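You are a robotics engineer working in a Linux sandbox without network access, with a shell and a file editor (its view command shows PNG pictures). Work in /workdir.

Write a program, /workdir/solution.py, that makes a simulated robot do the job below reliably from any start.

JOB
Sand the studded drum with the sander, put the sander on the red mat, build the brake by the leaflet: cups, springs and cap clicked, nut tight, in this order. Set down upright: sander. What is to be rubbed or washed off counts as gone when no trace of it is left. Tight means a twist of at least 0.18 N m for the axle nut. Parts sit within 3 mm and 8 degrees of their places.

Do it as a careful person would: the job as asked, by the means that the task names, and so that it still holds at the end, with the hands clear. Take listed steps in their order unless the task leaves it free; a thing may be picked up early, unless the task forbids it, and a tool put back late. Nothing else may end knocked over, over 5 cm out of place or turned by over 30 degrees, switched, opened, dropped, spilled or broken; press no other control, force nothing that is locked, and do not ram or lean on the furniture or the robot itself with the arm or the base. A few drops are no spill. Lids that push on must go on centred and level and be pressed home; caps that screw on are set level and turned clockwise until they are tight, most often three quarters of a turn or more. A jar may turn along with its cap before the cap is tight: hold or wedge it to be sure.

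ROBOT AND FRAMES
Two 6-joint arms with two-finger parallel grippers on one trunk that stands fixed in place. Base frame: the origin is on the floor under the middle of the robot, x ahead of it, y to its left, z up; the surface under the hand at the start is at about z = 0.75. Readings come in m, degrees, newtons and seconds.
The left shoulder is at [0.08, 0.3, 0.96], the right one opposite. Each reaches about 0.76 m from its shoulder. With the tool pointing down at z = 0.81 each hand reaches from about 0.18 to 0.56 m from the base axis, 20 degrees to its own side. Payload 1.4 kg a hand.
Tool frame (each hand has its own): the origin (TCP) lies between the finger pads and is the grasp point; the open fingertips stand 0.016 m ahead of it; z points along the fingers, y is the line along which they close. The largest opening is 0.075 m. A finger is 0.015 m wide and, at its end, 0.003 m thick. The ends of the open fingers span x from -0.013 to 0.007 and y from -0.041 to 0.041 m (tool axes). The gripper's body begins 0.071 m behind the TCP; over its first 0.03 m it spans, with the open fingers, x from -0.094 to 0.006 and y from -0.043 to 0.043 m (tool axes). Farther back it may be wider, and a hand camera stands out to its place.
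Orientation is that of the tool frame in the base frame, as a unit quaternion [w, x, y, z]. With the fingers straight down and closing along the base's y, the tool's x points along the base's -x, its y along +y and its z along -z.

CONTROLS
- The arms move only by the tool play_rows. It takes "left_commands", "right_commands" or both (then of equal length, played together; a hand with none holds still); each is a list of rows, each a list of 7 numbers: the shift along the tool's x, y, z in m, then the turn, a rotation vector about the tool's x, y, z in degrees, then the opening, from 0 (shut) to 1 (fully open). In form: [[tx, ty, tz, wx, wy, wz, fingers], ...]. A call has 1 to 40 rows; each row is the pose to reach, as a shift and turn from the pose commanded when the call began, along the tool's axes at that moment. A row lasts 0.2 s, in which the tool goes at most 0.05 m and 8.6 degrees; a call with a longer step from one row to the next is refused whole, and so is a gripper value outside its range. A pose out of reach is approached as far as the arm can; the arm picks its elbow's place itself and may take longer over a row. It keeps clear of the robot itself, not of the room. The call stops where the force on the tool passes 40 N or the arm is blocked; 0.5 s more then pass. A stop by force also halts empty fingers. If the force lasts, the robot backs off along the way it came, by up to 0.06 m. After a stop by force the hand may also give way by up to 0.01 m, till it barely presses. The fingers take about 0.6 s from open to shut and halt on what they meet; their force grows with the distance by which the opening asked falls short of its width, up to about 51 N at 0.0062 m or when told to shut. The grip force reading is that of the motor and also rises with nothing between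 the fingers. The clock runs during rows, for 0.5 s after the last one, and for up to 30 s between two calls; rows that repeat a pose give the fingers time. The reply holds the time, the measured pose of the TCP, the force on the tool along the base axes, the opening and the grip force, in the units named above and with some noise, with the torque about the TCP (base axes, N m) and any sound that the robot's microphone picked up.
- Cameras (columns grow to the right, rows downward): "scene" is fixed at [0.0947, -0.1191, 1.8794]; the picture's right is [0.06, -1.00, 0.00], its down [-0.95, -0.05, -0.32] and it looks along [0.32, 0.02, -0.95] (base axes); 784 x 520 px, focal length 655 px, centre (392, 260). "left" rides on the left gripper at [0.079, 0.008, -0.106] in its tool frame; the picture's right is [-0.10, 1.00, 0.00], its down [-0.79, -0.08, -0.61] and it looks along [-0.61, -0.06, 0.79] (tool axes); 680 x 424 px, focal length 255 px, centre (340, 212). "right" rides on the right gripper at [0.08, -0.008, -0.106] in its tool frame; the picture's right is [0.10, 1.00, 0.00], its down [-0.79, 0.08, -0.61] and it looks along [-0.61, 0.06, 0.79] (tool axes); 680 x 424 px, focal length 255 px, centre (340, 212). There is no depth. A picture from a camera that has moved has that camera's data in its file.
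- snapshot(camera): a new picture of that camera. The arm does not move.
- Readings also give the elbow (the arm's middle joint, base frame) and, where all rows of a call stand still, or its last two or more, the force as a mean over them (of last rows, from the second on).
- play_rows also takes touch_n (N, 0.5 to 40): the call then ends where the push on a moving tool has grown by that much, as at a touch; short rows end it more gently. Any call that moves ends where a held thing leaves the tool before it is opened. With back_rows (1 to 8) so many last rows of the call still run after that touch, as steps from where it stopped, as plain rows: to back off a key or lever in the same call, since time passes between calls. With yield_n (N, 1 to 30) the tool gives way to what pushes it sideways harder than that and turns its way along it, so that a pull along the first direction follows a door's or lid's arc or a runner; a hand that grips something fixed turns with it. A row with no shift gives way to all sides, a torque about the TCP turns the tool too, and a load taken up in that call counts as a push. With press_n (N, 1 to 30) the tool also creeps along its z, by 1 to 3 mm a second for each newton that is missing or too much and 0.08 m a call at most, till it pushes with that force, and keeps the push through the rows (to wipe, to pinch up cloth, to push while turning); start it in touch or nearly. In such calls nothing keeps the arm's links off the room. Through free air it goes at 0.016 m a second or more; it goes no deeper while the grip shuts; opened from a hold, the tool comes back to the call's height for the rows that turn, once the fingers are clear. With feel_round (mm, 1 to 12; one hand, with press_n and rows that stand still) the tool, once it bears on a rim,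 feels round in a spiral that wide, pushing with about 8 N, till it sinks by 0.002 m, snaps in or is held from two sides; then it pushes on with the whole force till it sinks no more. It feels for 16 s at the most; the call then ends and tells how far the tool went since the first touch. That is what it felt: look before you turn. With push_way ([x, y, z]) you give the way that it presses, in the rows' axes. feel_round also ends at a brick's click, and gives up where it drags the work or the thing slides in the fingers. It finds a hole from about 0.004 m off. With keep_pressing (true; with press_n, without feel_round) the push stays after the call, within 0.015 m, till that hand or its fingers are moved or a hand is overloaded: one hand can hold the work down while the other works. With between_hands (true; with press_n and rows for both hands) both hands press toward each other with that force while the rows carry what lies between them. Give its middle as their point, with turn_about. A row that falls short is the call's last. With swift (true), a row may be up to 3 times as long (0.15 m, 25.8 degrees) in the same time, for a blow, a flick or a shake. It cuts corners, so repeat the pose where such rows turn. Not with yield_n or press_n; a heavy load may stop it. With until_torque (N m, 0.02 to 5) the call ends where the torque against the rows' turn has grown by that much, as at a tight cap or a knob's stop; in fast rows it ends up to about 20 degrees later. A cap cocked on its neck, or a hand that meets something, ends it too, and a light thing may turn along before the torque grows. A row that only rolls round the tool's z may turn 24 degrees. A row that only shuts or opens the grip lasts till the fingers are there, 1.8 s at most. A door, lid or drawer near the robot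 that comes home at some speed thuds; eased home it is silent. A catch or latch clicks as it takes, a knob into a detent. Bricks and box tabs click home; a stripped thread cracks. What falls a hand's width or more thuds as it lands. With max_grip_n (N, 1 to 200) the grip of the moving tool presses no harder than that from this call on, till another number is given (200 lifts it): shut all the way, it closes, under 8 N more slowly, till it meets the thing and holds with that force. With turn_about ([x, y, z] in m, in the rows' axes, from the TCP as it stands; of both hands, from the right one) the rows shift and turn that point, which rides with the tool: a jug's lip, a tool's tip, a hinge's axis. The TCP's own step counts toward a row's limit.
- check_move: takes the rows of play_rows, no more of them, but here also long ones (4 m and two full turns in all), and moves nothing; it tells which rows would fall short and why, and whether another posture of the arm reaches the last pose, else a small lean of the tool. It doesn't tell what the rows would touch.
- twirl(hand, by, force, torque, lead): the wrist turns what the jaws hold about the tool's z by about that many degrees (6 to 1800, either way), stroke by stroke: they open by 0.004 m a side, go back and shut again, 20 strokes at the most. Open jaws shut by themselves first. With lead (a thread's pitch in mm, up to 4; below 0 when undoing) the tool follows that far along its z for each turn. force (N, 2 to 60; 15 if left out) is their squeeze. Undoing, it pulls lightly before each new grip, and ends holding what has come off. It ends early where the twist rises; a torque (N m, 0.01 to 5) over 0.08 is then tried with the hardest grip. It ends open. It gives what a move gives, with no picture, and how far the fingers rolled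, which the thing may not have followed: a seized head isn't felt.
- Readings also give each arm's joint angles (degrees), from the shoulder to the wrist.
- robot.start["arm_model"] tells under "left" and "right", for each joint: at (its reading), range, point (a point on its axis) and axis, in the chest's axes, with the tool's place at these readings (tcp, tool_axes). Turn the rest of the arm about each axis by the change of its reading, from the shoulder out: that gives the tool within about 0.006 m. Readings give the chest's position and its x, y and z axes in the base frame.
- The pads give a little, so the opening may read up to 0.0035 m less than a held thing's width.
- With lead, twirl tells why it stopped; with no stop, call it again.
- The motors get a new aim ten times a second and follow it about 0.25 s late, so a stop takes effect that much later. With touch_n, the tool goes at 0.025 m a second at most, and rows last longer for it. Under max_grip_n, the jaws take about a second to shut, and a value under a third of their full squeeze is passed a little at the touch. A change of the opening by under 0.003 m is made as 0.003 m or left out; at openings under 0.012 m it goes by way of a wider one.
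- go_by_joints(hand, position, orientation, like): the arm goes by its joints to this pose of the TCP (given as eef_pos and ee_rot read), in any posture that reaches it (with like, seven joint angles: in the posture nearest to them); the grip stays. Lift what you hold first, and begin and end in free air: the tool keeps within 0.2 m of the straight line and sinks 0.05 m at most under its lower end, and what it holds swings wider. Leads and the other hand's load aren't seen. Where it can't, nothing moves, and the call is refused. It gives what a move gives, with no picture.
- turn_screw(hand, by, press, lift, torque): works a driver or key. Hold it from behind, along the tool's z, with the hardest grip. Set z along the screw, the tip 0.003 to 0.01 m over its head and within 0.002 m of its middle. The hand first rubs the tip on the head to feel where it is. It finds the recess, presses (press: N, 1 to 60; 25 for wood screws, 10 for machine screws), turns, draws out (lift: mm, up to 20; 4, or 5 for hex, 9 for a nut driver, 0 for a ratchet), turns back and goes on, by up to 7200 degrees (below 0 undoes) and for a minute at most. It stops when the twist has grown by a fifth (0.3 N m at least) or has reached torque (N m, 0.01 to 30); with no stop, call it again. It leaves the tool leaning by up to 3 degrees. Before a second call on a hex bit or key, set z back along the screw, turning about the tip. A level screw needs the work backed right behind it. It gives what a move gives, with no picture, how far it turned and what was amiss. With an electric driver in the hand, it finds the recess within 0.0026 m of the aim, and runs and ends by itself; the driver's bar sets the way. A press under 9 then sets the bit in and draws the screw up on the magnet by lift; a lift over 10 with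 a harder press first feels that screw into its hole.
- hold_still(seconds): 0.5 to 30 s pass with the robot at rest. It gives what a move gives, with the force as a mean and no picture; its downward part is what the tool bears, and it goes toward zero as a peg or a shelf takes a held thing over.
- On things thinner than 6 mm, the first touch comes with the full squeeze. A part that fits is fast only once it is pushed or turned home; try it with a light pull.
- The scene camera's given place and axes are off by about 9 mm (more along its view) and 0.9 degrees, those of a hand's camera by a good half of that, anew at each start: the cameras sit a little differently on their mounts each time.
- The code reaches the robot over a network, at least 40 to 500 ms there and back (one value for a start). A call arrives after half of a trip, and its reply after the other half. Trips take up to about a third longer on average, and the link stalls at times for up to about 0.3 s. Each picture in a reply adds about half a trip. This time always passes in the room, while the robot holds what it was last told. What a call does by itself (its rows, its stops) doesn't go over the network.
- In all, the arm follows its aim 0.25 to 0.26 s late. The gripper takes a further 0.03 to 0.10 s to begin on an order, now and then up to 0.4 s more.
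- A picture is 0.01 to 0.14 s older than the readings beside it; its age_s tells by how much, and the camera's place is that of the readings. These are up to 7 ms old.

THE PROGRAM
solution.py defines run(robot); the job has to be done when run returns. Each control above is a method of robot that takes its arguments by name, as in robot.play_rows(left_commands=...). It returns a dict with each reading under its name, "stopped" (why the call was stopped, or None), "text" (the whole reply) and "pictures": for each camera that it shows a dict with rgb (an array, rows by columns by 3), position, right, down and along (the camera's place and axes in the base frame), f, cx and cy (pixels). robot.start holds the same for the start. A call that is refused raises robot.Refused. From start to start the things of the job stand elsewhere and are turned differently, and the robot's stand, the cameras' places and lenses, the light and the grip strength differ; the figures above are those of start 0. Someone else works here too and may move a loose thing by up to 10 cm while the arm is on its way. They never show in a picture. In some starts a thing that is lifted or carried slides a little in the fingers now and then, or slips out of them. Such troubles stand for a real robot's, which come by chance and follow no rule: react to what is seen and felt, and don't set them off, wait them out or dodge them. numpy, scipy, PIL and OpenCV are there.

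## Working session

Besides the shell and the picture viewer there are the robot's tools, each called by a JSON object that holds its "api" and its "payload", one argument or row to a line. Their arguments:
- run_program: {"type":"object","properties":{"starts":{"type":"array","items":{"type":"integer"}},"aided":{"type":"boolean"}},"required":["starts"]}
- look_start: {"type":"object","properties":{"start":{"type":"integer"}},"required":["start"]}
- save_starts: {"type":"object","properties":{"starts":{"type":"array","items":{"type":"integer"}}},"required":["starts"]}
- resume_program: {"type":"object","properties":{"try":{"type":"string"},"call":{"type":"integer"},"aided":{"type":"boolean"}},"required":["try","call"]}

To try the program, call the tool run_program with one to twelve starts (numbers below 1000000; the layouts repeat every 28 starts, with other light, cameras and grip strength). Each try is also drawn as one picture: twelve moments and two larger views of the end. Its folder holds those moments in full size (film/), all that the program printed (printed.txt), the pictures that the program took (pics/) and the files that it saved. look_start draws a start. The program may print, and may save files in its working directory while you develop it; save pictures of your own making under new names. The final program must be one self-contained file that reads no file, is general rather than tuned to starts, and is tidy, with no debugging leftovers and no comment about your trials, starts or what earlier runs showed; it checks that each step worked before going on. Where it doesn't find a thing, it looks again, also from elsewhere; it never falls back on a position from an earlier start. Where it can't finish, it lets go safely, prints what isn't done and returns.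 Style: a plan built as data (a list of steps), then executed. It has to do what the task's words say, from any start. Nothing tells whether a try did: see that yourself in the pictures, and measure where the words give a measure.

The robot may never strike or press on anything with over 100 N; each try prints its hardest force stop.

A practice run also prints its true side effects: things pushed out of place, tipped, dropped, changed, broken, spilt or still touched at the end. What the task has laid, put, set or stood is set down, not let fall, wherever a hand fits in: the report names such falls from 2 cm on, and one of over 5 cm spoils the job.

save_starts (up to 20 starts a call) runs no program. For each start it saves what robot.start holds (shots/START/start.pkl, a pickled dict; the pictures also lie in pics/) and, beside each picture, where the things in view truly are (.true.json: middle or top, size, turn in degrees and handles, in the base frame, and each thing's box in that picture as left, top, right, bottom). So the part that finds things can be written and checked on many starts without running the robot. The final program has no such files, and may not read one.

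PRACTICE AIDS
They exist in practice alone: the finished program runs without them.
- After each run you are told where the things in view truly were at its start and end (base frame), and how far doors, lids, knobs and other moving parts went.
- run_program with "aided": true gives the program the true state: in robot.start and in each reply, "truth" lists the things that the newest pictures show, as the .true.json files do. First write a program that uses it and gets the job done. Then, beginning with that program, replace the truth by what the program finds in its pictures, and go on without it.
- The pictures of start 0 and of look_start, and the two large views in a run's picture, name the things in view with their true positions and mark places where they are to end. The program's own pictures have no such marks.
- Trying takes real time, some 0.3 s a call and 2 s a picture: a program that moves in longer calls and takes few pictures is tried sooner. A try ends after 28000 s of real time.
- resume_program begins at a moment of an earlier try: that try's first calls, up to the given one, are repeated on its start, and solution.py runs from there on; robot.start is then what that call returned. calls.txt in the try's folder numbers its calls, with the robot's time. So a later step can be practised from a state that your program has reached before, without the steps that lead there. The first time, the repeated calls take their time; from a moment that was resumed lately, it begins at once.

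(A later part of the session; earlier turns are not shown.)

```bash
cd /workdir; cat src/i_kinds.py src/j_cell.py src/k_route.py
```

```text
# ---------------------------------------------------------------------------------------------
# Kinds of things, and the ways to take hold of them.
# ---------------------------------------------------------------------------------------------


@dataclass(eq=False)
class Grasp:
    pose: np.ndarray    # of the tool, in the thing's frame
    width: float
    cost: float = 0.0
    last: float = 0.0   # the further cost of fitting the thing with this grasp
    above: float = 0.0  # how far above its seat the thing has to be let go


@functools.cache
def pinch(floor, pitch, depth=11.0):
    """The tool at a pitch, gripping the z axis `depth` ahead of the TCP, with the fingertips down to floor."""
    pose = ry(180 - pitch) @ shift(z=-depth)
    return shift(z=floor - apply(pose, FINGER_CORNERS)[:, 2].min()) @ pose


def touch(height, pitch, opening=0.0):
    """The tool at a pitch, with the lower edge of its fingertips at a height on the z axis."""
    return Grasp(shift(z=height) @ ry(180 - pitch) @ shift(*-TIP_EDGE), opening, (pitch / 30) ** 2)


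TIP_EDGE = np.array([4.6, 0.0, 16.7])
PITCHES = (0, 10, 20, 28, 35, 42, 48, 54, 61, 66)


def upright_grasps(width, floor, depth=11.0, **costs):
    return [Grasp(pinch(floor, pitch, depth), width, **costs) for pitch in PITCHES]


def spins(count):
    return rz(np.arange(count) * 360 / count)


@dataclass(eq=False)
class Kind:
    name: str
    shape: Shape
    turns: np.ndarray   # under which it looks the same
    grasps: list = ()
    spare: float = 12.0  # how much wider than itself the jaws come down on it
    weight: float = 0.0
    touches: list = ()   # of the fingertips, to press it home

    def points(self):
        return cloud(self.shape.faces, 1.6 if np.ptp(self.shape.faces) < 150 else 2.2)

    def middle(self):
        return (self.points.min(0) + self.points.max(0)) / 2


def shoe_grasps(face):
    """Across the rim and lining; face: -1 for the shoe that lies turned over."""
    return [Grasp(rz(face * angle) @ shift(y=-69.8 * face) @ rz(way) @ pinch(3.6, pitch), 6.0, abs(angle) / 80)
            for angle in (-26, -13, 13, 26) for way in (0, 180) for pitch in PITCHES[:-2]]


def spring_grasps():
    """The coil has six flats; a grip on two of them cannot roll."""
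    rolls = {30: 0.0, 90: 0.0, 50: 1.0, 72: 1.0, 108: 1.0, 0: 1.5}
    return [Grasp(shift(x) @ rx(roll) @ pinch(floor, pitch, 13), 9.6, abs(x) / 60 + (3 + floor) / 3 + rolls[abs(roll)],
                  0.0 if abs(roll) == 30 else np.inf)
            for roll in {sign * roll for roll in rolls for sign in (1, -1)}
            for x in (0, -12, -20) for floor in (-3, -1.5) for pitch in PITCHES[1:]]


PLATE = Kind("plate", PLATE_SHAPE, spins(1))
RACK = Kind("rack", RACK_SHAPE, spins(2))
STAND = Kind("stand", STAND_SHAPE, spins(2))
MAT = Kind("red mat", MAT_SHAPE, spins(2))
SANDER = Kind("sander", SANDER_SHAPE, spins(2),
              [Grasp(rz(90) @ pinch(18, pitch, 6), 57.0, last=abs(pitch - 30) / 15) for pitch in PITCHES]
              + upright_grasps(28, 18, 6, last=2.5))
CYLINDER = Kind("wheel cylinder", CYLINDER_SHAPE, spins(2),
                [Grasp(shift(x, 0, 16) @ rx(tilt) @ pinch(-4 if tilt else -7, pitch, 9), 21.7,
                       abs(tilt) / 60 + abs(x) / 6, 0.0 if abs(tilt) < 30 and not x else np.inf)
                 for x in (0, -12) for tilt in (0, -12, 12, -22, 22, -35, 35) for pitch in PITCHES])
RIGHT_SHOE = Kind("right shoe", SHOE_SHAPE, spins(1), shoe_grasps(1))
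LEFT_SHOE = Kind("left shoe", SHOE_SHAPE.placed(rx(180)), spins(1), shoe_grasps(-1))
CUP = Kind("cup", CUP_SHAPE, spins(24),
           [grasp for floor in (2.5, 5) for grasp in upright_grasps(17, floor, cost=floor / 10)]
           + upright_grasps(17, 8, 13, cost=1.0, last=2.0, above=5.5),
           touches=[touch(12, pitch) for pitch in PITCHES[1:]])
SPRING = Kind("spring", SPRING_SHAPE, spins(2), spring_grasps(), 7.0,
              touches=[replace(straddle, pose=rx(roll) @ rz(skew) @ straddle.pose, cost=straddle.cost + abs(skew) / 30 + abs(roll) / 15)
                       for skew in (0, -15, 15, -30, 30) for roll in (0, -8, 8) for pitch in PITCHES[1:]
                       for straddle in [touch(3.5, pitch, 6.0 / np.cos(np.radians(skew)))]])
BEARING = Kind("bearing", BEARING_SHAPE, spins(24), upright_grasps(42, 2.5) + upright_grasps(42, 7, 13, cost=0.5))
SPACER = Kind("spacer", SPACER_SHAPE, spins(24), upright_grasps(26.7, 20, 6))
DRUM = Kind("drum", DRUM_SHAPE, spins(4), 
            [Grasp(rz(skew) @ grasp.pose, grasp.width, abs(skew) / 30) for skew in (0, -12, 12) for grasp in upright_grasps(55.6, 73, 5)])
WASHER = Kind("washer", WASHER_SHAPE, spins(24), upright_grasps(32, 0.3), 8.0)
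NUT = Kind("nut", NUT_SHAPE, spins(6), upright_grasps(21.8, 2.5))
CAP = Kind("cap", CAP_SHAPE, spins(24), upright_grasps(49.7, 10, 8))


# ---------------------------------------------------------------------------------------------
# The cell: both hands and all known things; looking and travelling.
# ---------------------------------------------------------------------------------------------

LEAFLET = np.concatenate([cloud(prism(box(*plan), 0, height, GREY).faces, 8) for plan, height in
                          (((150, 260, -230, 230), 270), ((-150, 40, -900, -540), 145), ((80, 260, -1000, -725), 280))])
LOOSE_IN_HAND = np.array([0.5, 0.1, 0.5, 1.0, 2.5, 0.7])


class Watcher:
    """The fixed camera over the bench."""

    side, held, sights = "scene", None, []

    def __init__(self, robot, belief):
        self.robot, self.belief, self.told = robot, belief, Picture(robot.start["pictures"]["scene"]).told
        belief.reset("scene", [6.0, 6.0, 10.0, 0.7, 0.7, 0.7])

    def camera(self, x):
        return self.belief.stepped(x, "scene", (np.eye(4), np.zeros((6, len(x)))), self.told, self.told)

    @property
    def eye(self):
        return self.camera(self.belief.mean)[0]

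    def snapshot(self):
        return Picture(self.robot.snapshot(camera="scene")["pictures"]["scene"])


class Cell:
    def __init__(self, robot):
        self.robot, self.belief = robot, Belief()
        self.watcher = Watcher(robot, self.belief)
        self.hands = [Hand(robot, self.belief, side) for side in SIDES]
        self.things, self.plate = [], None

    def add(self, kind, pose, sigma):
        self.things.append(Thing(self.belief, kind, pose, sigma))
        return self.things[-1]

    def other(self, hand):
        return self.hands[1 - self.hands.index(hand)]

    def room(self, hand, without=()):
        points = [apply(thing.pose, thing.kind.points) for thing in self.things
                  if thing not in without and not isinstance(thing.holder, Hand)]
        if self.other(hand).stays:
            points.append(self.other(hand).points)
        points.append(apply(self.plate.pose, LEAFLET) if self.plate else np.zeros((1, 3)))
        held = hand.held
        load = apply(inv(hand.pose) @ held.pose, held.kind.points[::len(held.kind.points) // 250 + 1]) if held else np.zeros((0, 3))
        return Room(hand, np.concatenate(points), load)

    def travel(self, hand, goal, jaws=None):
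        """Goes to a pose by a free way."""
        if not self.other(hand).parked and not self.other(hand).stays:
            self.park(self.other(hand))
        self.move(hand, goal, jaws)

    def move(self, hand, goal, jaws=None):
        opening = hand.opening if jaws is None else max(jaws, hand.opening)
        way = self.room(hand).way(hand.pose, goal, opening)
        if way is None:
            raise Failed(f"no free way for the {hand.side} hand")
        joints = [hand.joints_for(pose) for pose in way]
        hand.parked = False
        trouble = hand.follow(joints + joints[-1:], jaws)
        if trouble:
            raise Failed(f"the {hand.side} hand was stopped: {trouble}")

    def park(self, hand):
        s = SIDES[hand.side]
        self.move(hand, tool_pose([260, s * 580, 220], s * 55, 28))
        hand.parked = True

    def slid(self, picture, camera, sight, reach):
        """The unknowns, changed so that a sight lies where its whole outline fits best."""
        belief = self.belief
        (pose,), chain = belief.relative(belief.mean, camera, [sight])
        outline = Outline(picture, sight.shape, pose)
        slopes = outline.slopes(pose) @ chain
        linked = slopes @ belief.cov
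        return belief.mean + linked.T @ np.linalg.solve(linked @ slopes.T + 30 * np.eye(len(slopes)),
                                                        outline.across @ outline.slide(reach)[0])

    def look(self, hand, things, reach=0, picture=None):
        """Takes a picture and sharpens the belief by it; tells whether the things were where they are thought to be."""
        picture = picture or hand.snapshot()
        if hand.held in things:
            hand.held.loosen(LOOSE_IN_HAND)
        eye = inv(hand.eye)
        near = [thing for thing in self.things if thing not in things
                and picture.shows(apply(eye @ thing.pose, thing.kind.points[::40])).any()]
        hiders = np.concatenate([own.body if own is hand else own.solid for own in self.hands]
                                + [apply(thing.pose, thing.kind.shape.faces) for thing in near])
        start = self.slid(picture, hand.camera, things[0].sight, reach) if reach else None
        fit = self.belief.fit(picture, hand.camera, [thing.sight for thing in things] + hand.sights, hiders, start=start)
        good = fit.surprise < 8 and all(score > 0.42 or count < 15 for score, count in zip(fit.scores, fit.counts))
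        if good:
            self.belief.accept(fit)
        DEBUG(self, hand, picture, things, fit, good)
        return good


# ---------------------------------------------------------------------------------------------
# Routes: which hand takes a thing by which grasp, and where it is set down for a new grasp.
# ---------------------------------------------------------------------------------------------

REGRASP_COST = 1.5
FREE_BENCH = box(-215, 100, -420, 340)   # in the plate's frame
BEARING_TOP, COIL_FLAT = 12.0, 4.8
ACROSS_BEARING = ((0, 6.5), (0, -6.5), (8, 0), (-8, 0))


@dataclass
class Leg:
    """One carry: the thing counts as lying at `source` for the grasp, and is put at `target`."""
    hand: Hand
    grasp: Grasp
    source: np.ndarray
    target: np.ndarray
    final: bool


class Holds:
    """The cost of holding a thing at each of some places by each hand and grasp; rough until it is checked."""

    def __init__(self, rooms, pairs, places, spare, costs=0.0, final=False):
        self.rooms, self.pairs, self.places = rooms, pairs, places
        self.openings = np.minimum([grasp.width + spare for _, grasp in pairs], FULL_OPENING)
        self.tools = places[:, :, None] @ np.array([grasp.pose for _, grasp in pairs])
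        self.tools[..., 2, 3] += [grasp.above * final for _, grasp in pairs]
        self.costs = np.zeros(self.tools.shape[:3]) + costs
        for hand, room in rooms.items():
            own = np.array([pair[0] is hand for pair in pairs])
            self.costs[..., own] += room.bounds(self.tools[:, :, own], self.openings[own])
        self.checked = self.costs == np.inf
        self.best = self.costs.min(1)

    def turn(self, place, pair):
        return self.costs[place, :, pair].argmin()

    def pose(self, place, pair):
        return self.places[place, self.turn(place, pair)]

    def check(self, place, pair):
        """Makes a cost exact; tells whether it was so already."""
        key = place, self.turn(place, pair), pair
        if self.checked[key]:
            return True
        self.costs[key] += self.rooms[self.pairs[pair][0]].crowding(self.tools[key], self.openings[pair]) - 0.15
        self.checked[key], self.best[place, pair] = True, self.costs[place, :, pair].min()
        return False


def bench_spots(cell, thing, level):
    """Open places on the bench, each with its cost; level: the thing's pose as it lies there."""
    others = np.concatenate([apply(other.pose, other.kind.points[::4])[:, :2] for other in cell.things if other is not thing])
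    size = np.linalg.norm(thing.kind.points - thing.kind.middle, axis=1).max()
    low, high = FREE_BENCH[0] + size / 3, FREE_BENCH[2] - size / 3
    grid = apply(cell.plate.pose, np.mgrid[low[0]:high[0]:15, low[1]:high[1]:15, 0:1].reshape(3, -1).T)[:, :2]
    space = cKDTree(others).query(grid)[0] - size
    reach = np.min([np.abs(np.linalg.norm(grid - shoulder(side)[:2], axis=1) - 380) for side in SIDES], 0)
    costs = np.clip(1 - space / 45, 0, None)
    level = shift(*-apply(level, thing.kind.middle)[:2]) @ level
    spots, taken = [], []
    for k in np.argsort(costs + reach / 400):
        if space[k] > 8 and len(taken) < 10 and all(np.linalg.norm(grid[k] - place) > 70 for place in taken):
            taken.append(grid[k])
            yaws = np.arange(0, 360 / (2 if thing.kind in (CYLINDER, SANDER) else 1), 30) if len(thing.kind.turns) < 4 else [0]
            spots += [(shift(*grid[k]) @ rz(yaw) @ level, costs[k]) for yaw in yaws]
    return spots


def spots_for(cell, thing):
    """Where a thing can be set down for a new grasp."""
    kind = thing.kind
    lying = shift(z=5.2) @ rx(72) if kind is SPRING else shift(z=-kind.shape.faces[..., 2].min())
    spots = bench_spots(cell, thing, lying)
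    if kind is CYLINDER:
        spots += [(cell.plate.pose @ shift(x, y, DECK) @ rz(yaw), 0.5)
                  for x in (-30, 30) for y in (-42, 42) for yaw in range(0, 180, 15)]
    if kind is SPRING:
        spots += [(shift(*apply(other.pose, [0, 0, BEARING_TOP + COIL_FLAT])) @ rz(yaw) @ shift(*aside) @ rx(roll), 0.3)
                  for other in cell.things if other.kind is BEARING and not other.holder
                  for roll, end in ((0, 180), (60, 360)) for yaw in range(0, end, 30) for aside in ACROSS_BEARING]
    return spots


def route(cell, thing, goals, grasps=None):
    """The first leg of the best way to bring a thing to one of some poses, fitting it by one of some grasps."""
    kind, holder = thing.kind, thing.holder
    rooms = {hand: cell.room(hand, [thing]) for hand in cell.hands}
    pairs = [(hand, grasp) for hand in cell.hands for grasp in kind.grasps]
    if holder in cell.hands:
        pairs.append((holder, replace(holder.grasp, pose=inv(thing.pose) @ holder.pose)))
    own_costs = np.array([grasp.cost for _, grasp in pairs])
    last_costs = np.array([grasp.last for _, grasp in pairs])
    ends = Holds(rooms, pairs, np.array([goals]), 3, last_costs, True)
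    first = Holds(rooms, pairs, (thing.pose @ kind.turns)[None], kind.spare, own_costs)
    if holder in cell.hands:
        first.costs[:], first.checked[:] = np.inf, True
        first.costs[0, 0, -1] = 0
        first.best = first.costs.min(1)
    spots, spot_costs = zip(*spots_for(cell, thing))
    stops = Holds(rooms, pairs, np.array(spots)[:, None] @ kind.turns, kind.spare)
    retake = np.where(np.arange(len(pairs)) < 2 * len(kind.grasps), own_costs, np.inf)
    for count in itertools.count():
        to_go, tables = ends.best[0], []
        for _ in range(3):
            takes = stops.best + (retake + to_go)
            puts = stops.best + (takes.min(1) + spot_costs + REGRASP_COST)[:, None]
            tables.append((to_go, takes, puts))
            to_go = np.minimum(to_go, puts.min(0))
        pair = (first.best[0] + to_go).argmin()
        total = first.best[0, pair] + to_go[pair]
        if total == np.inf:
            raise Failed(f"no way to bring the {kind.name}")
        steps = [(first, 0, pair)]
        for direct, takes, puts in tables[::-1]:
            if puts[:, pair].min() < direct[pair]:
                spot = puts[:, pair].argmin()
                steps += [(stops, spot, pair), (stops, spot, takes[spot].argmin())]
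                pair = steps[-1][2]
        steps.append((ends, 0, pair))
        if all([holds.check(place, pair) for holds, place, pair in steps]):
            holds, place, pair = steps[1]
            LOG("route", kind.name, total, count, *[f"{pairs[p][0].side[0]}{p % len(kind.grasps)}@{h.pose(s, p)[:3, 3].round().astype(int)}:{h.best[s, p]:.1f}" for h, s, p in steps])
            return Leg(*pairs[pair], first.pose(0, pair), holds.pose(place, pair), holds is ends)
```

```bash
cd /workdir; cat src/l_moves.py src/m_sand.py
```

```text
# ---------------------------------------------------------------------------------------------
# Taking, setting down, fitting and pressing.
# ---------------------------------------------------------------------------------------------

GRIP_POINT = np.array([0.0, 0.0, 11.0])
RESTING = np.array([2.0, 2.0, 0.3, 0.1, 0.1, 3.0])


def grip(cell, thing, leg):
    hand, grasp = leg.hand, leg.grasp
    thing.base = thing.base @ inv(thing.pose) @ leg.source
    jaws = min(grasp.width + thing.kind.spare, FULL_OPENING)

    def at(back):
        return backed(thing.pose @ grasp.pose, back)

    cell.travel(hand, cell.room(hand).clear_of(at(0), 50), min(jaws + 20, FULL_OPENING))
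    if not cell.look(hand, [thing], 24):
        raise Failed(f"the {thing.kind.name} is not where it was")
    hand.go(at(24), 12, jaws)
    cell.look(hand, [thing])
    hand.settle(at(22), GRIP_POINT, (2.0, 4), 3)
    hand.go(at(0), 6)
    hand.settle(at(0), GRIP_POINT, (1.8, 1.2))
    if finger_height(at(0), jaws) < 2:
        hand.bears, hand.push = GRIP_POINT, -3 * UP
        hand.follow([hand.joints_for(shift(z=-2) @ at(0))] * 2)
    hand.play([hand.aim], 0)
    off, hand.push = pose_step(inv(hand.pose) @ at(0)), np.zeros(3)
    LOG("took", thing.kind.name, hand.side, "off", off, "opening", hand.opening, hand.force)
    if not -5 < hand.opening - grasp.width < 3:
        raise Failed(f"the {thing.kind.name} is not in the hand")
    hand.held, hand.grasp = thing, grasp
    pivot = shift(*GRIP_POINT) @ ry(angle_of(*(way_back(hand.pose) @ hand.pose[:3, :3])[[2, 0]]))
    thing.put(step_pose(off * [1, 0, 1, 0, 1, 0]) @ inv(grasp.pose), [1.5, 0.6, 1.5, 3.0, 3.0, 1.5], hand, pivot)


def take(cell, thing, leg):
    hand = leg.hand
    grip(cell, thing, leg)
    hand.weight, hand.bears = thing.kind.weight, apply(thing.base, thing.kind.middle)
    hand.go(cell.room(hand).raised(hand.pose, hand.pose[2, 3] + 35), 12)
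    cell.look(hand, [thing])


def let_go(hand, spare):
    hand.weight, hand.push = 0.0, np.zeros(3)
    hand.follow([hand.joints])
    hand.play([hand.aim], hand.opening + spare)
    hand.held = hand.grasp = None


def tool_for(hand, pose):
    """The pose of the tool at which what it holds is at a pose."""
    return pose @ inv(hand.held.pose) @ hand.pose


def set_down(cell, hand, pose):
    thing = hand.held
    cell.travel(hand, tool_for(hand, shift(z=25) @ pose))
    cell.look(hand, [thing])
    hand.go(tool_for(hand, shift(z=5) @ pose), 8)
    hand.settle(tool_for(hand, shift(z=4) @ pose), GRIP_POINT, (2, 2), 3)
    hand.push = -1.5 * UP
    hand.go(tool_for(hand, shift(z=-1) @ pose), 3)
    miss = (thing.pose - pose)[:3, 3]
    LOG("down", miss, hand.force)
    let_go(hand, thing.kind.spare)
    thing.put(shift(*miss[:2]) @ pose, RESTING)
    hand.go(cell.room(hand).clear_of(hand.pose, 35), 12)
    cell.look(hand, [thing], 16)


def fetch(cell, thing, goals):
    """Takes a thing so that it can be brought to one of some poses; gives that last leg."""
    for _ in range(10):
        leg = route(cell, thing, goals)
        if leg.hand.held is not thing:
            take(cell, thing, leg)
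        elif leg.final:
            return leg
        else:
            set_down(cell, leg.hand, leg.target)
    raise Failed(f"no good hold on the {thing.kind.name}")


@dataclass
class Seat:
    """Where a part belongs, in the plate's frame."""
    kind: Kind
    poses: np.ndarray
    entry: float          # how far above that it meets its mate
    clear: float = 20.0   # from how much higher it has to come straight down
    point: tuple = (0, 0, 0)   # the point of it that is steered
    slack: float = 2.3    # how far above it may stop


class Insertion:
    """Lowers a held thing to a depth above a pose on the plate."""

    def __init__(self, cell, thing, seat, goal, depth=0.0):
        self.cell, self.thing, self.hand, self.seat, self.goal, self.depth = cell, thing, thing.holder, seat, goal, depth
        self.point = apply(goal, seat.point)

    def at(self, height, aside=(0, 0), tilt=(0, 0)):
        moved = shift(*self.point + [*aside, height]) @ turn([*tilt, 0]) @ shift(*-self.point)
        return tool_for(self.hand, self.cell.plate.pose @ moved @ self.goal)

    @property
    def off(self):
        return apply(inv(self.cell.plate.pose) @ self.thing.pose, self.seat.point) - self.point

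    @property
    def down(self):
        return self.off[2] < self.depth + self.seat.slack

    def look(self):
        self.cell.look(self.hand, [self.cell.plate, self.thing])

    def hover(self, height, aside, tolerance, tries):
        point = apply(inv(self.hand.pose) @ self.thing.pose, self.seat.point)
        self.hand.settle(self.at(height, aside), point, tolerance, tries)

    def sink(self, aside, force=3.0, step=8.0):
        """Goes down by a short stretch; a hard push is let up again at once. Tells how far it got."""
        hand, before, aims = self.hand, self.off[2], []
        hand.bears = apply(inv(hand.pose) @ self.thing.pose, self.thing.kind.middle)
        for share, strength in zip((0.4, 0.75, 1, 1, 1), (force, force, force, 3, 3)[:4 + (force > 3)]):
            hand.push = -strength * UP
            aims += hand.lead([hand.joints_for(self.at(max(before - share * step, self.depth - 2), aside))])
        trouble = hand.play(aims, swift=force > 3)
        LOG("sink", np.array(aside), force, self.off, pose_step(inv(self.cell.plate.pose) @ self.thing.pose @ inv(self.goal))[3:], hand.force, TT(self.thing), (trouble or "")[:40])
        return before - self.off[2]

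    def approach(self):
        """Comes over the entry; gives the doubt that is left about its place, which is widest along the line of sight."""
        height = self.seat.entry + self.seat.clear
        self.cell.travel(self.hand, self.at(height))
        self.look()
        self.hover(height, (0, 0), (2, 4), 2)
        sight = unit((inv(self.cell.plate.pose) @ self.hand.eye)[:2, 3] - self.point[:2])
        return np.array([sight / 2.0, [sight[1] / 1.1, -sight[0] / 1.1]])

    def rise(self, height, aside):
        self.hand.push = np.zeros(3)
        self.hand.go(self.at(height, aside), 8)

    def enter(self):
        """Taps about the entry, at the likeliest places first, till the thing goes in."""
        entry, asides = self.seat.entry, np.mgrid[-6:6.1:0.5, -6:6.1:0.5].reshape(2, -1).T
        chances = np.exp(-0.5 * np.square(asides @ self.approach().T).sum(1))
        for attempt in range(24):
            aside = asides[chances.argmax()]
            self.rise(entry + 5, aside)
            if attempt % 4 == 0:
                self.look()
            self.hover(entry + 3.5, aside, (0.8, 2.5), 4)
            while self.sink(aside) > 2 and not self.down and self.off[2] > entry - 4:
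                pass
            if self.down or self.off[2] < entry - 4:
                return
            chances *= 1 - 0.7 * np.exp(-np.square(asides - self.off[:2]).sum(1) / 1.2)
        raise Failed(f"the {self.thing.kind.name} does not go in")

    def slide(self):
        """Follows the mate down, pushing as hard as the fit asks."""
        force, moved_at = 3.0, 3.0
        while force < 36:
            gain = self.sink(self.off[:2] * 0.6, force, 12.0)
            if gain > 1.5:
                moved_at = force
            if gain < 5:
                if self.off[2] < self.depth + 7 and gain <= 1.5 and force > moved_at:
                    self.look()
                    if self.down:
                        return
                force += 3
        raise Failed(f"the {self.thing.kind.name} is stuck")

    def run(self):
        self.enter()
        if not self.down:
            self.slide()


def stiff_way(side, joints, point, most=10.0):
    """The way to push down on a point: leaning towards the line from the wrist, which would give way otherwise."""
    line = point - link_poses(side, joints)[3][:3, 3]
    slant = np.radians(min(angle_of(-line[2], np.hypot(*line[:2])), most))
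    return unit(line * [1, 1, 0]) * np.sin(slant) - UP * np.cos(slant)


def bear_down(hand, forces=(14, 20, 25, 30, 35, 39)):
    """Pushes down and lets up again, ever harder; tells whether something clicked."""
    joints = hand.joints.copy()
    way = stiff_way(hand.side, joints, apply(forward(hand.side, joints), hand.bears))
    for force in forces:
        aims = []
        for strength in (6, 6, force, force, force, 3):
            hand.push = strength * way
            aims += hand.lead([joints])
        trouble = hand.play(aims, swift=True)
        LOG("bear", force, (trouble or "")[:90], hand.force, hand.joints - joints, aims[2] - joints)
        if hand.reply.get("heard") or trouble:
            break
    clicked = hand.reply.get("heard") == "snap"
    hand.push = np.zeros(3)
    hand.follow([hand.joints] * 2)
    return clicked


def press(cell, thing):
    """Presses a thing home with the fingertips; tells whether it clicked."""
    rooms = {hand: cell.room(hand, [thing]) for hand in cell.hands}
    pairs = [(hand, touch) for hand in cell.hands for touch in thing.kind.touches]
    places = thing.pose @ thing.kind.turns
    holds = Holds(rooms, pairs, places[None], 0, [touch.cost + hand.parked / 2 for hand, touch in pairs])
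    while not holds.check(0, holds.best[0].argmin()):
        pass
    pair = holds.best[0].argmin()
    if holds.best[0, pair] == np.inf:
        raise Failed(f"no way to press the {thing.kind.name}")
    (hand, touch), turned = pairs[pair], thing.kind.turns[holds.turn(0, pair)]
    LOG("press", holds.best[0, pair], hand.side, lean(touch.pose), heading(touch.pose[:3, 2]))

    def at(height):
        return shift(z=height) @ thing.pose @ turned @ touch.pose

    cell.travel(hand, at(20), touch.width)
    cell.look(hand, [cell.plate, thing])
    hand.go(at(5), 8)
    cell.look(hand, [cell.plate, thing])
    hand.settle(at(4), TIP_EDGE, (0.9, 2))
    hand.bears, hand.push = TIP_EDGE, -2.5 * UP
    hand.follow([hand.joints_for(at(height)) for height in (2, 0, -1, -1)])
    LOG("on", apply(inv(thing.pose) @ hand.pose, TIP_EDGE))
    clicked = bear_down(hand)
    hand.go(cell.room(hand).clear_of(hand.pose, 35), 12)
    hand.sync()
    return clicked


# ---------------------------------------------------------------------------------------------
# Sanding: the drum's cone is rubbed eighth by eighth, with the pad as flat as the arm allows.
# ---------------------------------------------------------------------------------------------

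CONE_MIDDLE = np.insert(CONE.mean(0), 1, 0)
CONE_DOWN = unit(np.insert(CONE[0] - CONE[1], 1, 0))
CONE_NORMAL = np.cross(CONE_DOWN, [0, 1, 0])
EIGHTHS = 22.5 + 45 * np.arange(8)
PAD = np.c_[box(-30, 30, -16, 16), np.zeros(4)]
RUB_FORCE, RUB_DRAG, STROKES = 7.0, 0.25, 18


def rubbing(drum, attitudes, angle, lift=0.0):
    """Poses of the sander, in some attitudes, whose pad touches the middle of the cone at an angle."""
    place = drum.pose @ rz(angle)
    normal, corners = place[:3, :3] @ CONE_NORMAL, apply(attitudes, PAD)
    heights = corners @ normal
    heights -= heights.min(-1, keepdims=True)
    weights = np.exp(-heights / 2)
    weights /= weights.sum(-1, keepdims=True)
    contact = (weights[..., None] * (corners - heights[..., None] * normal)).sum(-2)
    poses = attitudes.copy()
    poses[..., :3, 3] = apply(place, CONE_MIDDLE) + lift * normal - contact
    return poses


def rubbing_attitude(cell, hand, drum, angle):
    """The attitude of the held sander in which its pad lies flattest on the cone at an angle."""
    room, grasp = cell.room(hand), inv(hand.held.pose) @ hand.pose
    pitch, swing, roll = np.mgrid[0:66:6, -40:41:10, -90:91:15].reshape(3, -1)
    attitudes = rz(heading(drum.pose[:3, 3] - shoulder(hand.side))) @ ry(180 - pitch) @ rx(swing) @ rz(roll) @ inv(grasp)
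    attitudes[:, :3, 3] = 0
    tools = np.stack([rubbing(drum, attitudes, angle + aside, lift) @ grasp for aside, lift in ((-16, 7), (16, 7), (0, 25))], 1)
    slants = np.degrees(np.arccos(attitudes[:, :3, 2] @ (drum.pose @ rz(angle))[:3, :3] @ CONE_NORMAL))
    costs = strain(room.joints(tools)).max(1) + slants / 25
    for k in np.argsort(costs)[:400]:
        if costs[k] < np.inf and room.free(tools[k], hand.opening).min() > 2.5:
            LOG("rub", angle, slants[k], pitch[k], swing[k], roll[k])
            return attitudes[k]
    raise Failed("a part of the drum is out of the sander's reach")


def rub(cell, hand, drum, angle):
    sander, attitude = hand.held, rubbing_attitude(cell, hand, drum, angle)

    def at(aside, lift=0.0):
        return tool_for(hand, rubbing(drum, attitude, angle + aside, lift))

    cell.travel(hand, at(0, 25))
    cell.look(hand, [sander, drum])
    place, aims = (drum.pose @ rz(angle))[:3, :3], hand.lead(hand.line(at(0, 2), 8))
    hand.bears = apply(inv(hand.pose) @ sander.pose, [0, 0, 0])
    for stroke, aside in itertools.product(range(STROKES), (-5, 4, 13, 14)):
        way = (-1) ** stroke
        hand.push = RUB_FORCE * place @ (np.array([0, way * RUB_DRAG, 0]) - CONE_NORMAL)
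        aims += hand.lead([hand.joints_for(at(way * aside))])
    hand.push = np.zeros(3)
    trouble = hand.play(aims + hand.lead([hand.joints_for(at(0, lift)) for lift in (0, 10, 25)]))
    LOG("rubbed", trouble, TT(drum))
    hand.sync()


def rustiness(cell, drum):
    """For each eighth of the cone, how much more orange it is than the drum's bare top."""
    for hand in cell.hands:
        cell.park(hand)
    picture = cell.watcher.snapshot()
    cell.look(cell.watcher, [drum], 16, picture)
    pose = inv(cell.watcher.eye) @ drum.pose

    def orange(points):
        red, _, blue = np.moveaxis(picture.sample(picture.project(apply(pose, points))), -1, 0)
        return np.median(np.log((red + 5) / (blue + 5)), axis=-1)

    slant = CONE_MIDDLE + np.outer([-7, -3, 1, 5], CONE_DOWN)
    patches = apply(rz(np.add.outer(EIGHTHS, np.linspace(-15, 15, 9))), slant).reshape(8, -1, 3)
    return orange(patches) - orange(np.c_[ring(41, 40), np.full(40, 66)][None])
```

```bash
cd /workdir; cat src/n_drum.py; cat tmp/harness.py tmp/fitp.py tmp/run12.py
```

```text
# ---------------------------------------------------------------------------------------------
# The drum is too heavy for one hand. It is slid to where both reach it and carried by two studs.
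# ---------------------------------------------------------------------------------------------

STUD_GRASPS = np.array([rz(45) @ shift(STUD) @ rz(180 + skew) @ pinch(68.5, pitch, 12)
                        for skew in (0, -10, 10, -20, 20) for pitch in (42, 48, 54, 61, 66)])
STUD_COSTS = np.repeat([0, 0.05, 0.05, 0.2, 0.2], 5)
BOTH_GRASPS = spins(2)[:, None] @ STUD_GRASPS
CARRY_HEIGHT, DRUM_RADIUS, BORE_FOOT, STUD_GRIP = SPINDLE_TOP + 16, 94.0, 41.0, 76.0
PAYLOAD, TRIM_RANGE = 13.7, np.array([10, 10, 0, 4, 4, 0])


def carry_plan(cell, drum, places, costs):
    """The best of some places to lift the drum from, with each hand's grasp and the pose to seat it in."""
    rooms = [cell.room(hand, [drum]) for hand in cell.hands]
    seats = cell.plate.pose @ shift(z=DRUM_FOOT) @ spins(36)

    def strains(poses):
        high = poses.copy()
        high[:, 2, 3] = CARRY_HEIGHT
        return np.stack([strain(room.joints(np.stack([poses, high])[:, :, None] @ grasps)).max(0) + STUD_COSTS
                         for room, grasps in zip(rooms, BOTH_GRASPS)], 1)

    picks, ends = strains(places), strains(seats)
    bounds, checked = costs + picks.min(2).sum(1), np.zeros(len(places), bool)
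    while bounds.min() < np.inf:
        k = bounds.argmin()
        for room, grasps, own in zip(rooms, BOTH_GRASPS, picks[k]) if not checked[k] else ():
            tools = places[k] @ grasps
            gaps = np.minimum(room.free(tools, 20), room.free(backed(tools, 45), 20))
            own += np.where(gaps > 6, np.clip(1 - gaps / 20, 0, 1), np.inf)
        both = picks[k] + ends
        turned = np.abs(wrap(angle_of(*seats[:, :2, 0].T) - heading(places[k, :3, 0]))) / 200
        totals = both.min(2).sum(1) + turned
        if checked[k]:
            LOG("carry plan", bounds[k], apply(inv(cell.plate.pose), places[k, :3, 3]), heading(places[k, :3, 0]), both[totals.argmin()].argmin(1), totals.argmin() * 10)
            return places[k], BOTH_GRASPS[[0, 1], both[totals.argmin()].argmin(1)], seats[totals.argmin()]
        bounds[k], checked[k] = costs[k] + totals.min(), True
    return None


def in_the_way(cell, drum, goals):
    """For each other thing, how near it comes to the drum on its straight way to each of some spots."""
    start = drum.pose[:2, 3]
    gaps = {}
    for thing in cell.things:
        if thing is not drum and not thing.holder:
            points = apply(thing.pose, thing.kind.points[::len(thing.kind.points) // 400 + 1])[:, :2] - start
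            ways = goals - start
            shares = np.clip(ways @ points.T / np.maximum(np.square(ways).sum(1, keepdims=True), 1), 0, 1)
            gaps[thing] = np.linalg.norm(points - shares[..., None] * ways[:, None], axis=2).min(1) - DRUM_RADIUS
    return gaps


def lifting_place(cell, drum):
    """Where to slide the drum to; small things that lie in the way count against a spot."""
    spots = apply(cell.plate.pose, np.mgrid[-170:41:15, -260:-99:15, 0:1].reshape(3, -1).T)[:, :2]
    costs = np.linalg.norm(spots - drum.pose[:2, 3], axis=1) / 400
    for thing, gaps in in_the_way(cell, drum, spots).items():
        movable = thing.kind in (NUT, BEARING, CAP)
        costs += np.where(gaps > min(10, gaps.max() - 2), np.clip(1 - gaps / 25, 0, 1) / 2, 1.5 if movable else np.inf)
    spots, costs = spots[costs < np.inf], costs[costs < np.inf]
    turns = np.arange(-45, 315, 10)
    places = np.array([shift(*spot) @ rz(heading(drum.pose[:3, 0]) + turns) for spot in spots]).reshape(-1, 4, 4)
    plan = carry_plan(cell, drum, places, np.add.outer(costs, np.abs(wrap(turns, 90)) / 90).ravel())
    if plan is None:
        raise Failed("there is no place where both hands can lift the drum")
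    return plan[0] @ rz(-90 * round(heading((inv(drum.pose) @ plan[0])[:3, 0]) / 90))


def slide_drum(cell, drum, goal):
    """Draws the drum along the bench by its hub."""
    pairs = [(hand, grasp) for hand in cell.hands for grasp in DRUM.grasps]
    holds = Holds({hand: cell.room(hand, [drum]) for hand in cell.hands}, pairs, np.stack([drum.pose, goal])[:, None] @ DRUM.turns,
                  DRUM.spare, [grasp.cost for _, grasp in pairs])
    for turned, pair in zip(*np.unravel_index(holds.costs.sum(0).argsort(None)[:80], holds.costs.shape[1:])):
        hand, grasp = pairs[pair]
        if holds.costs[:, turned, pair].sum() < np.inf and holds.rooms[hand].free(holds.tools[:, turned, pair], 70).min() > 6:
            break
    else:
        raise Failed("no hand can slide the drum")
    goal = goal @ DRUM.turns[turned]
    grip(cell, drum, Leg(hand, grasp, drum.pose @ DRUM.turns[turned], goal, True))
    force, hand.bears = 6.0, GRIP_POINT
    for _ in range(40):
        before, rest = drum.pose, pose_step(inv(drum.pose) @ goal) * [1, 1, 0, 0, 0, 1]
        distance = np.linalg.norm(rest[:2])
        LOG("slide", force, rest, hand.force, TT(drum))
        if distance < 6 and abs(rest[5]) < 5:
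            break
        level = shift(*before[:2, 3]) @ rz(heading(before[:3, 0]))
        hand.push = force * level[:3, :3] @ rest[:3] / max(distance, 8)
        step = step_pose(np.r_[rest[:3] * min(1, 15 / distance), 0, 0, np.clip(rest[5], -10, 10)])
        if hand.jump(hand.lead([hand.joints_for(tool_for(hand, level @ step))])[0]):
            break
        moved = np.linalg.norm(pose_step(inv(before) @ drum.pose))
        force = min(force + np.clip((8 - moved) / 5, -1, 1), 13)
    hand.push = np.zeros(3)
    hand.jump(hand.joints.copy())
    let_go(hand, DRUM.spare)
    drum.put(shift(*drum.pose[:2, 3]) @ rz(heading(drum.pose[:3, 0])), RESTING)
    hand.go(cell.room(hand).clear_of(hand.pose, 50), 12)
    cell.look(hand, [drum], 16)


class Yoke:
    """Both hands as one holder of the drum."""

    def __init__(self, cell, drum):
        self.cell, self.drum, self.hands, self.trim = cell, drum, cell.hands, np.zeros(6)
        self.holds = [inv(drum.pose) @ hand.pose for hand in cell.hands]

    def frame(self, x):
        poses, motions = zip(*(hand.frame(x) for hand in self.hands))
        points = [apply(pose, GRIP_POINT) for pose in poses]
        moves = [motion[:3].T + np.cross(np.radians(motion[3:].T), point) for motion, point in zip(motions, points)]
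        middle, span = (points[0] + points[1]) / 2, points[0] - points[1]
        axis, up = unit(span), unit(np.cross(span, poses[1][:3, 1] - poses[0][:3, 1]))
        pose = shift(*middle)
        pose[:3, :3] = np.c_[axis, np.cross(up, axis), up]
        spin = (np.degrees(np.cross(span, moves[0] - moves[1])) / (span @ span)
                + np.outer(axis @ (motions[0][3:] + motions[1][3:]), axis) / 2)
        return pose, np.c_[(moves[0] + moves[1]) / 2 - np.cross(np.radians(spin), middle), spin].T

    def step(self, goal, calm=True):
        """The hands, in turn, take the aims that bring the drum to a pose; calm: it is left to come to rest."""
        middle = shift(*apply(goal, [0, 0, STUD_GRIP]))
        command, now = middle @ step_pose(self.trim) @ inv(middle) @ goal, self.drum.pose
        for hand, hold in zip(self.hands, self.holds):
            way, target = hand.joints_for(goal @ hold) - hand.joints_for(now @ hold), hand.joints_for(command @ hold)
            hand.ahead = np.clip(0.4 * hand.ahead + 2 * way, -FRICTION, FRICTION)
            trouble = hand.jump(target + hand.ahead - hand.burden(target) / STIFFNESS)
            self.cell.other(hand).read(hand.reply)
            if trouble or hand.opening < STUD_WIDTH / 2:
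                raise Failed(f"the {hand.side} hand lost the drum")
        if calm:
            reply = self.cell.robot.hold_still(seconds=0.5)
            for hand in self.hands:
                hand.read(reply)
        LOG("y", *[p.round(1) for p in [pose_step(inv(self.cell.plate.pose) @ x) for x in (goal, self.drum.pose)]], *[(round(float(h.weight), 1), h.force.round().astype(int).tolist(), int(h.joints[2])) for h in self.hands], TT(self.drum))

    def learn(self, goal, gain=0.5):
        """Corrects the hands' shares of the weight, and the trim, by how far the drum hangs from a pose."""
        middle, pose = shift(*apply(goal, [0, 0, STUD_GRIP])), self.drum.pose
        miss = pose_step(inv(middle) @ goal @ inv(pose) @ middle)
        self.trim = np.clip(self.trim + gain * miss * [1, 1, 0, 1, 1, 0], -TRIM_RANGE, TRIM_RANGE)
        for hand, hold in zip(self.hands, self.holds):
            low = apply(goal @ hold, GRIP_POINT)[2] - apply(pose @ hold, GRIP_POINT)[2]
            hand.weight = min(hand.weight + np.clip(0.08 * gain * low, -1.5, 1.5), PAYLOAD)

    def go(self, goal, pace=25.0):
        start = self.drum.pose
        count = int(np.ceil(row_count(start, goal, pace)))
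        for k in range(1, count + 1):
            pose = between(start, goal, k / count)
            self.step(pose, k == count)
            self.learn(pose, 0.25)

    def settle(self, goal, tolerance, tries):
        """Tolerances: sideways at the drum's bore, in height, and of its tilt. Tells whether they were met."""
        for attempt in range(tries + 1):
            miss = pose_step(inv(goal @ shift(z=BORE_FOOT)) @ self.drum.pose @ shift(z=BORE_FOOT))
            met = np.less([np.hypot(*miss[:2]), abs(miss[2]), np.hypot(*miss[3:5])], tolerance).all()
            if met or attempt == tries:
                return met
            self.learn(goal)
            self.step(goal)

    def look(self):
        self.drum.loosen([0.3, 0.3, 0.3, 0.3, 0.5, 0.3])
        for camera in *self.hands, self.cell.watcher:
            self.cell.look(camera, [self.drum])


class Lowering(Insertion):
    """The insertion of the drum, which hangs in the yoke."""

    def at(self, height, aside=(0, 0)):
        return self.cell.plate.pose @ shift(*aside, height) @ self.goal

    def look(self):
        self.hand.look()

    def hover(self, height, aside, tolerance, tries):
        self.hand.settle(self.at(height, aside), (*tolerance, 1.0), tries)

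    def approach(self):
        yoke, top = self.hand, CARRY_HEIGHT - DRUM_FOOT
        yoke.go(shift(z=CARRY_HEIGHT - self.thing.pose[2, 3]) @ self.thing.pose)
        yoke.settle(shift(z=CARRY_HEIGHT - self.thing.pose[2, 3]) @ self.thing.pose, (10, 6, 3), 4)
        yoke.go(self.at(top))
        for height, tolerance in ((top, 5), (top - 42, 3), (self.seat.entry + 18, 1.5)):
            yoke.go(self.at(height))
            self.look()
            self.hover(height, (0, 0), (tolerance, 4), 6)
        return np.eye(2) / 2.5

    def rise(self, height, aside):
        for hand in self.cell.hands:
            hand.push = np.zeros(3)
        self.hand.step(self.at(height, aside))

    def sink(self, aside, force=3.0, step=8.0):
        before = self.off[2]
        for hand in self.cell.hands:
            hand.push = -(force - 2) / 2 * UP
        self.hand.step(self.at(max(before - step, -2), aside))
        return before - self.off[2]


def take_drum(cell, drum, place, grasps):
    drum.base = drum.base @ inv(drum.pose) @ place
    for hand, grasp in zip(cell.hands, grasps):
        cell.travel(hand, backed(drum.pose @ grasp, 45), 40)
        if not cell.look(hand, [drum], 24):
            raise Failed("the drum is not where it was")
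        hand.go(backed(drum.pose @ grasp, 26), 12, STUD_WIDTH + 10)
        cell.look(hand, [drum])
        hand.settle(backed(drum.pose @ grasp, 24), GRIP_POINT, (1.5, 3), 4)
        hand.go(drum.pose @ grasp, 6)
        hand.settle(drum.pose @ grasp, GRIP_POINT, (1.5, 1.2))
        hand.play([hand.aim], 0)
        LOG("stud", pose_step(inv(drum.pose @ grasp) @ hand.pose), hand.opening)
        hand.stays, hand.bears = True, GRIP_POINT
        if not -5 < hand.opening - STUD_WIDTH < 3:
            raise Failed("a stud of the drum is not in the hand")
    yoke = Yoke(cell, drum)
    cell.hands[0].read(cell.hands[1].reply)
    drum.put(inv(yoke.frame(cell.belief.mean)[0]) @ drum.pose, [1, 1, 1, 0.5, 1, 1], yoke)
    yoke.look()
    return yoke
from types import SimpleNamespace as NS
import pickle as _pk, time as _time, traceback as _tb
np.set_printoptions(precision=2,suppress=True,linewidth=200)
class Rec:
    """logs all calls"""
    def __init__(s,robot):
        s._r=robot; s.start=robot.start; s.Refused=robot.Refused; s.f=open('calls.pkl','wb'); s.n=0; s.truth=robot.start.get('truth'); s.note('start',{},robot.start)
    def note(s,name,kw,r=None):
        if isinstance(r,dict) and r.get('pictures'):
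            r=dict(r); r['pictures']={k:{**{a:b for a,b in v.items() if a!='rgb'},'png':cv2.imencode('.png',v['rgb'])[1]} for k,v in r['pictures'].items()}
        _pk.dump((name,kw,r),s.f); s.f.flush()
    def __getattr__(s,name):
        fn=getattr(s._r,name)
        def call(**kw):
            s.n+=1
            try: r=fn(**kw)
            except s.Refused as e: s.note(name,kw,str(e)); raise
            s.note(name,kw,r)
            if r.get('truth'): s.truth=r['truth']
            if r.get('heard'): LOG('HEARD',r['heard'])
            return r
        return call
TRUTH=True
_DBG=dict(n=0,robot=None,pics=True)
def LOG(*a):
    print(f"[{_DBG['robot'].n}]",*[f'{x:.1f}' if isinstance(x,float) else x.round(1) if isinstance(x,np.ndarray) else x for x in a],file=_DBG['log'],flush=True)
def DEBUG(cell,hand,pic,things,fit,good):
    n=_DBG['robot'].n
    LOG('look',hand.side[0],*[f'{t.kind.name}:{s:.2f}/{c}' for t,s,c in zip(things,fit.scores,fit.counts)],f'f{min(fit.scores[-2:]):.2f} s{fit.surprise:.1f}','' if good else 'BAD')
    eye=inv(hand.camera(fit.mean)[0]); items=[(s.shape,eye@s.frame(fit.mean)[0]) for s in [t.sight for t in things]+hand.sights]
    faces=np.concatenate([apply(p,s.faces) for s,p in items]); px=[]
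    for s,p in items[:len(things)]:
        P=apply(p,s.points[s.edges(inv(p)[:3,3])]); P=P[P[:,2]>10]; px.append(pic.project(P[~hidden(P,faces,2.5)]))
    if TRUTH: LOG('   T',*[(t['name'][:6],(np.array(t['centre'])*1000-BENCH).astype(int).tolist(),t['yaw'],t['tilt']) for t in _DBG['robot'].truth or [] if 'centre' in t and any(th.kind.name.split()[-1] in t['name'] and np.linalg.norm(np.array(t['centre'])*1000-BENCH-apply(th.pose,th.kind.middle))<30 for th in things if th.kind is not PLATE)])
    _DBG['robot'].note('overlay',dict(n=n,px=px,good=good,side=hand.side,names=[t.kind.name for t in things]))
def TT(th):
    if not TRUTH: return ''
    c=apply(th.pose,th.kind.middle); L=[(np.linalg.norm(np.array(t['centre'])*1000-BENCH-c),t) for t in _DBG['robot'].truth or [] if 'centre' in t and th.kind.name.split()[-1] in t['name']]
    if not L: return ''
    t=min(L,key=lambda a:a[0])[1]; return f"T{(np.array(t['centre'])*1000-BENCH).round().astype(int).tolist()}/{t['yaw']:.0f}/{t['tilt']}"
def start_dev(robot):
    robot=Rec(robot); _DBG['robot']=robot; _DBG['log']=open('log.txt','w'); return robot
def truth_pose(t):
    key='centre' if 'centre' in t else 'top'; p=np.array(t[key])*1000-BENCH; n=t['name']; T=shift(p[0],p[1],0)@rz(t['yaw'])
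    if n=='relined shoe':
        T=shift(z=14)@T@rx(t['tilt'])@rz(90)@shift(.8,39,0)
        return (LEFT_SHOE,T@rx(180)) if t['tilt']>90 else (RIGHT_SHOE,T)
    if n=='return spring': return SPRING,(shift(z=16.2)@T if t['tilt']<30 else shift(z=5.3)@T@shift(y=-3.8)@rx(72))
    K={'hold-down cup':CUP,'wheel bearing':BEARING,'spacer tube':SPACER,'axle washer':WASHER,'axle nut':NUT,'dust cap':CAP,'sander':SANDER,'studded drum':DRUM,'wheel cylinder':CYLINDER,'red mat':MAT}.get(n)
    return K,(shift(z=12)@T if K is WASHER else T)
def save_state(cell,name):
    r=cell.robot
    for h in cell.hands+[cell.watcher]: h.robot=None
    cell.robot=None
    class P(_pk.Pickler):
        def persistent_id(s,o):
            if isinstance(o,Kind): return ('K',next(k for k,v in globals().items() if v is o and k.isupper()))
            if isinstance(o,type) and o.__name__ in globals() and globals()[o.__name__] is o and o.__module__==Kind.__module__: return ('K',o.__name__)
    with open(f'state_{r.n+_DBG["n"]}.pkl','wb') as f: P(f).dump(cell)
    cell.robot=r
    for h in cell.hands+[cell.watcher]: h.robot=r
    LOG('saved',name,r.n+_DBG['n'])
def load_state(robot,path):
    class U(_pk.Unpickler):
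        def persistent_load(s,p): return globals()[p[1]]
    cell=U(open(path,'rb')).load(); cell.robot=robot
    if not hasattr(cell,'watcher'): cell.watcher=Watcher(NS(start=_pk.load(open('/workdir/shots/'+path.split('_start')[1].split('/')[0]+'/start.pkl','rb'))),cell.belief)
    for h in cell.hands+[cell.watcher]: h.robot=robot
    return cell
def aided_cell(robot):
    cell=Cell(robot); T={}
    def upd():
        for t in robot.truth: T.setdefault((t['name'],tuple(t.get('centre',t.get('top')))),t)
    upd()
    for h in cell.hands: h.go(shift(z=50)@h.pose@ry(-15)); h.sync(); cell.park(h)
    robot.snapshot(camera='scene'); upd()
    for t in T.values():
        K,P=truth_pose(t)
        if K: cell.add(K,P,[6,6,.3,.01,.01,2] if K is not SPRING else [6,6,.4,3,3,2])
    W=next(t for t in cell.things if t.kind is WASHER).pose@rz(90); W[2,3]=0
    cell.add(STAND,W,[3,3,.1,.01,.01,1]); cell.add(RACK,W@shift(250,235),[4,4,.2,.01,.01,1])
    cell.washer=first(cell,WASHER); cell.plate=P=cell.add(PLATE,W@shift(180,35),[3,3,.7,.01,.01,.3])
    for h in cell.hands:
        az=heading(P.pose[:3,3]-shoulder(h.side)); n=0
        for yaw,pitch,side,dist in [(0,15,0,150),(30,25,20,130),(-30,25,-20,130),(0,35,0,110),(0,0,0,130)]:
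            g=tool_pose([0,0,0],az+yaw,pitch)@rx(side); g[:3,3]=P.pose[:3,3]+[0,0,70]-g[:3,:3]@[25,0,dist]
            if cell.room(h).free(g[None],75)[0]<18: continue
            cell.travel(h,g); p=h.snapshot()
            if not n: cell.belief.accept(cell.belief.fit(p,h.camera,h.sights,apply(h.pose,PALM),(8,5,3,2,1.3,.9,.7)))
            n+=cell.look(h,[P],50 if n<3 else 0,p)
        cell.park(h)
    return cell
def first(cell,K): return next(t for t in cell.things if t.kind is K and t.holder is None)
Z=SHOE_WEB; R24=spins(24)
SEATS=dict(cyl=Seat(CYLINDER,shift(POCKET,0,DECK)@rz([90,-90]),4.2),rshoe=Seat(RIGHT_SHOE,shift(z=Z)[None],11,point=(0,-56.4,0)),lshoe=Seat(LEFT_SHOE,shift(z=Z)[None],11,point=(0,56.4,0)),
 rcup=Seat(CUP,shift(HOLD_DOWN[0],-HOLD_DOWN[1],Z+2.1)@R24,8.3,slack=4),lcup=Seat(CUP,shift(*HOLD_DOWN,Z+2.1)@R24,8.3,slack=4),
 fspring=Seat(SPRING,shift(37,0,Z+7.3)@rz([90,-90]),7.5,point=(0,0,-13),slack=4),nspring=Seat(SPRING,shift(-37,0,Z+7.3)@rz([90,-90]),7.5,point=(0,0,-13),slack=4),
 bear1=Seat(BEARING,shift(z=COLLAR_TOP)@R24,SHOULDER_TOP-COLLAR_TOP,32),spacer=Seat(SPACER,shift(z=COLLAR_TOP+12)@R24,SHOULDER_TOP-COLLAR_TOP-12,32),
 drum=Seat(DRUM,shift(z=DRUM_FOOT)@R24,44,85,(0,0,40)),bear2=Seat(BEARING,shift(z=126.6)@R24,11.3,32),washer=Seat(WASHER,shift(z=138.6)@R24,17.8,15))
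def fit_part(cell,name,stop=False):
    seat=SEATS[name]; K=seat.kind; P=cell.plate; th=min((t for t in cell.things if t.kind is K and t.holder is not P),key=lambda t:(t.holder is None,t.pose[0,3]))
    leg=fetch(cell,th,P.pose@seat.poses); h=leg.hand; goal=inv(P.pose)@leg.target; above=leg.grasp.above
    LOG('grasp',pose_step(leg.grasp.pose),lean(h.pose),h.force); save_state(cell,K.name+' held')
    if stop: return th,h,goal
    Insertion(cell,th,seat,goal,above).run(); done=not K.touches
    if not done and not above and np.hypot(*apply(leg.grasp.pose,GRIP_POINT)[:2])<9: done=bear_down(h,(14,20,25))
    let_go(h,5); th.put(goal,[1,1,1,1,1,1] if K is not SPRING else [1.5,2,.7,6,1,2],P)
    h.go(cell.room(h).clear_of(h.pose,40),12); h.sync(); cell.look(h,[P,th]); LOG('end',pose_step(inv(P.pose@goal)@th.pose))
    if not done: press(cell,th)
    save_state(cell,K.name); return th
def resume(robot,run,n):
    robot=start_dev(robot); _DBG['n']=n; return load_state(robot,glob.glob(f'/workdir/runs/{run}*/state_{n}.pkl')[0])
import glob
def run(robot):
    cell=resume(robot,'046',503)
    try:
        y=cell.yoke; D=y.drum; P=cell.plate
        g=D.pose.copy(); st=Yoke.step
        def step(s,*a):
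            st(s,*a)
            if D.pose[2,3]>5 and D.pose[2,3]<110:
                D.loosen([0.5,.5,.5,.5,.5,.5])
                for h in cell.hands: cell.look(h,[D])
                LOG('rel',*[pose_step(hold@inv(h.pose)@D.pose@inv(hold)@hold)[3:] for h,hold in zip(y.hands,y.holds)],*[apply(inv(D.pose)@h.pose,GRIP_POINT) for h in y.hands])
        Yoke.step=step
        for w in (5,9,11):
            for h in cell.hands: h.weight=w
            y.step(g,False)
        y.settle(shift(z=25)@g,(8,6,2),10)
        I=Lowering(cell,D,SEATS['drum'],inv(P.pose)@cell.seat)
        I.enter(); save_state(cell,'entered'); I.slide(); save_state(cell,'down')
    except Exception: LOG(_tb.format_exc()[-200:])
```

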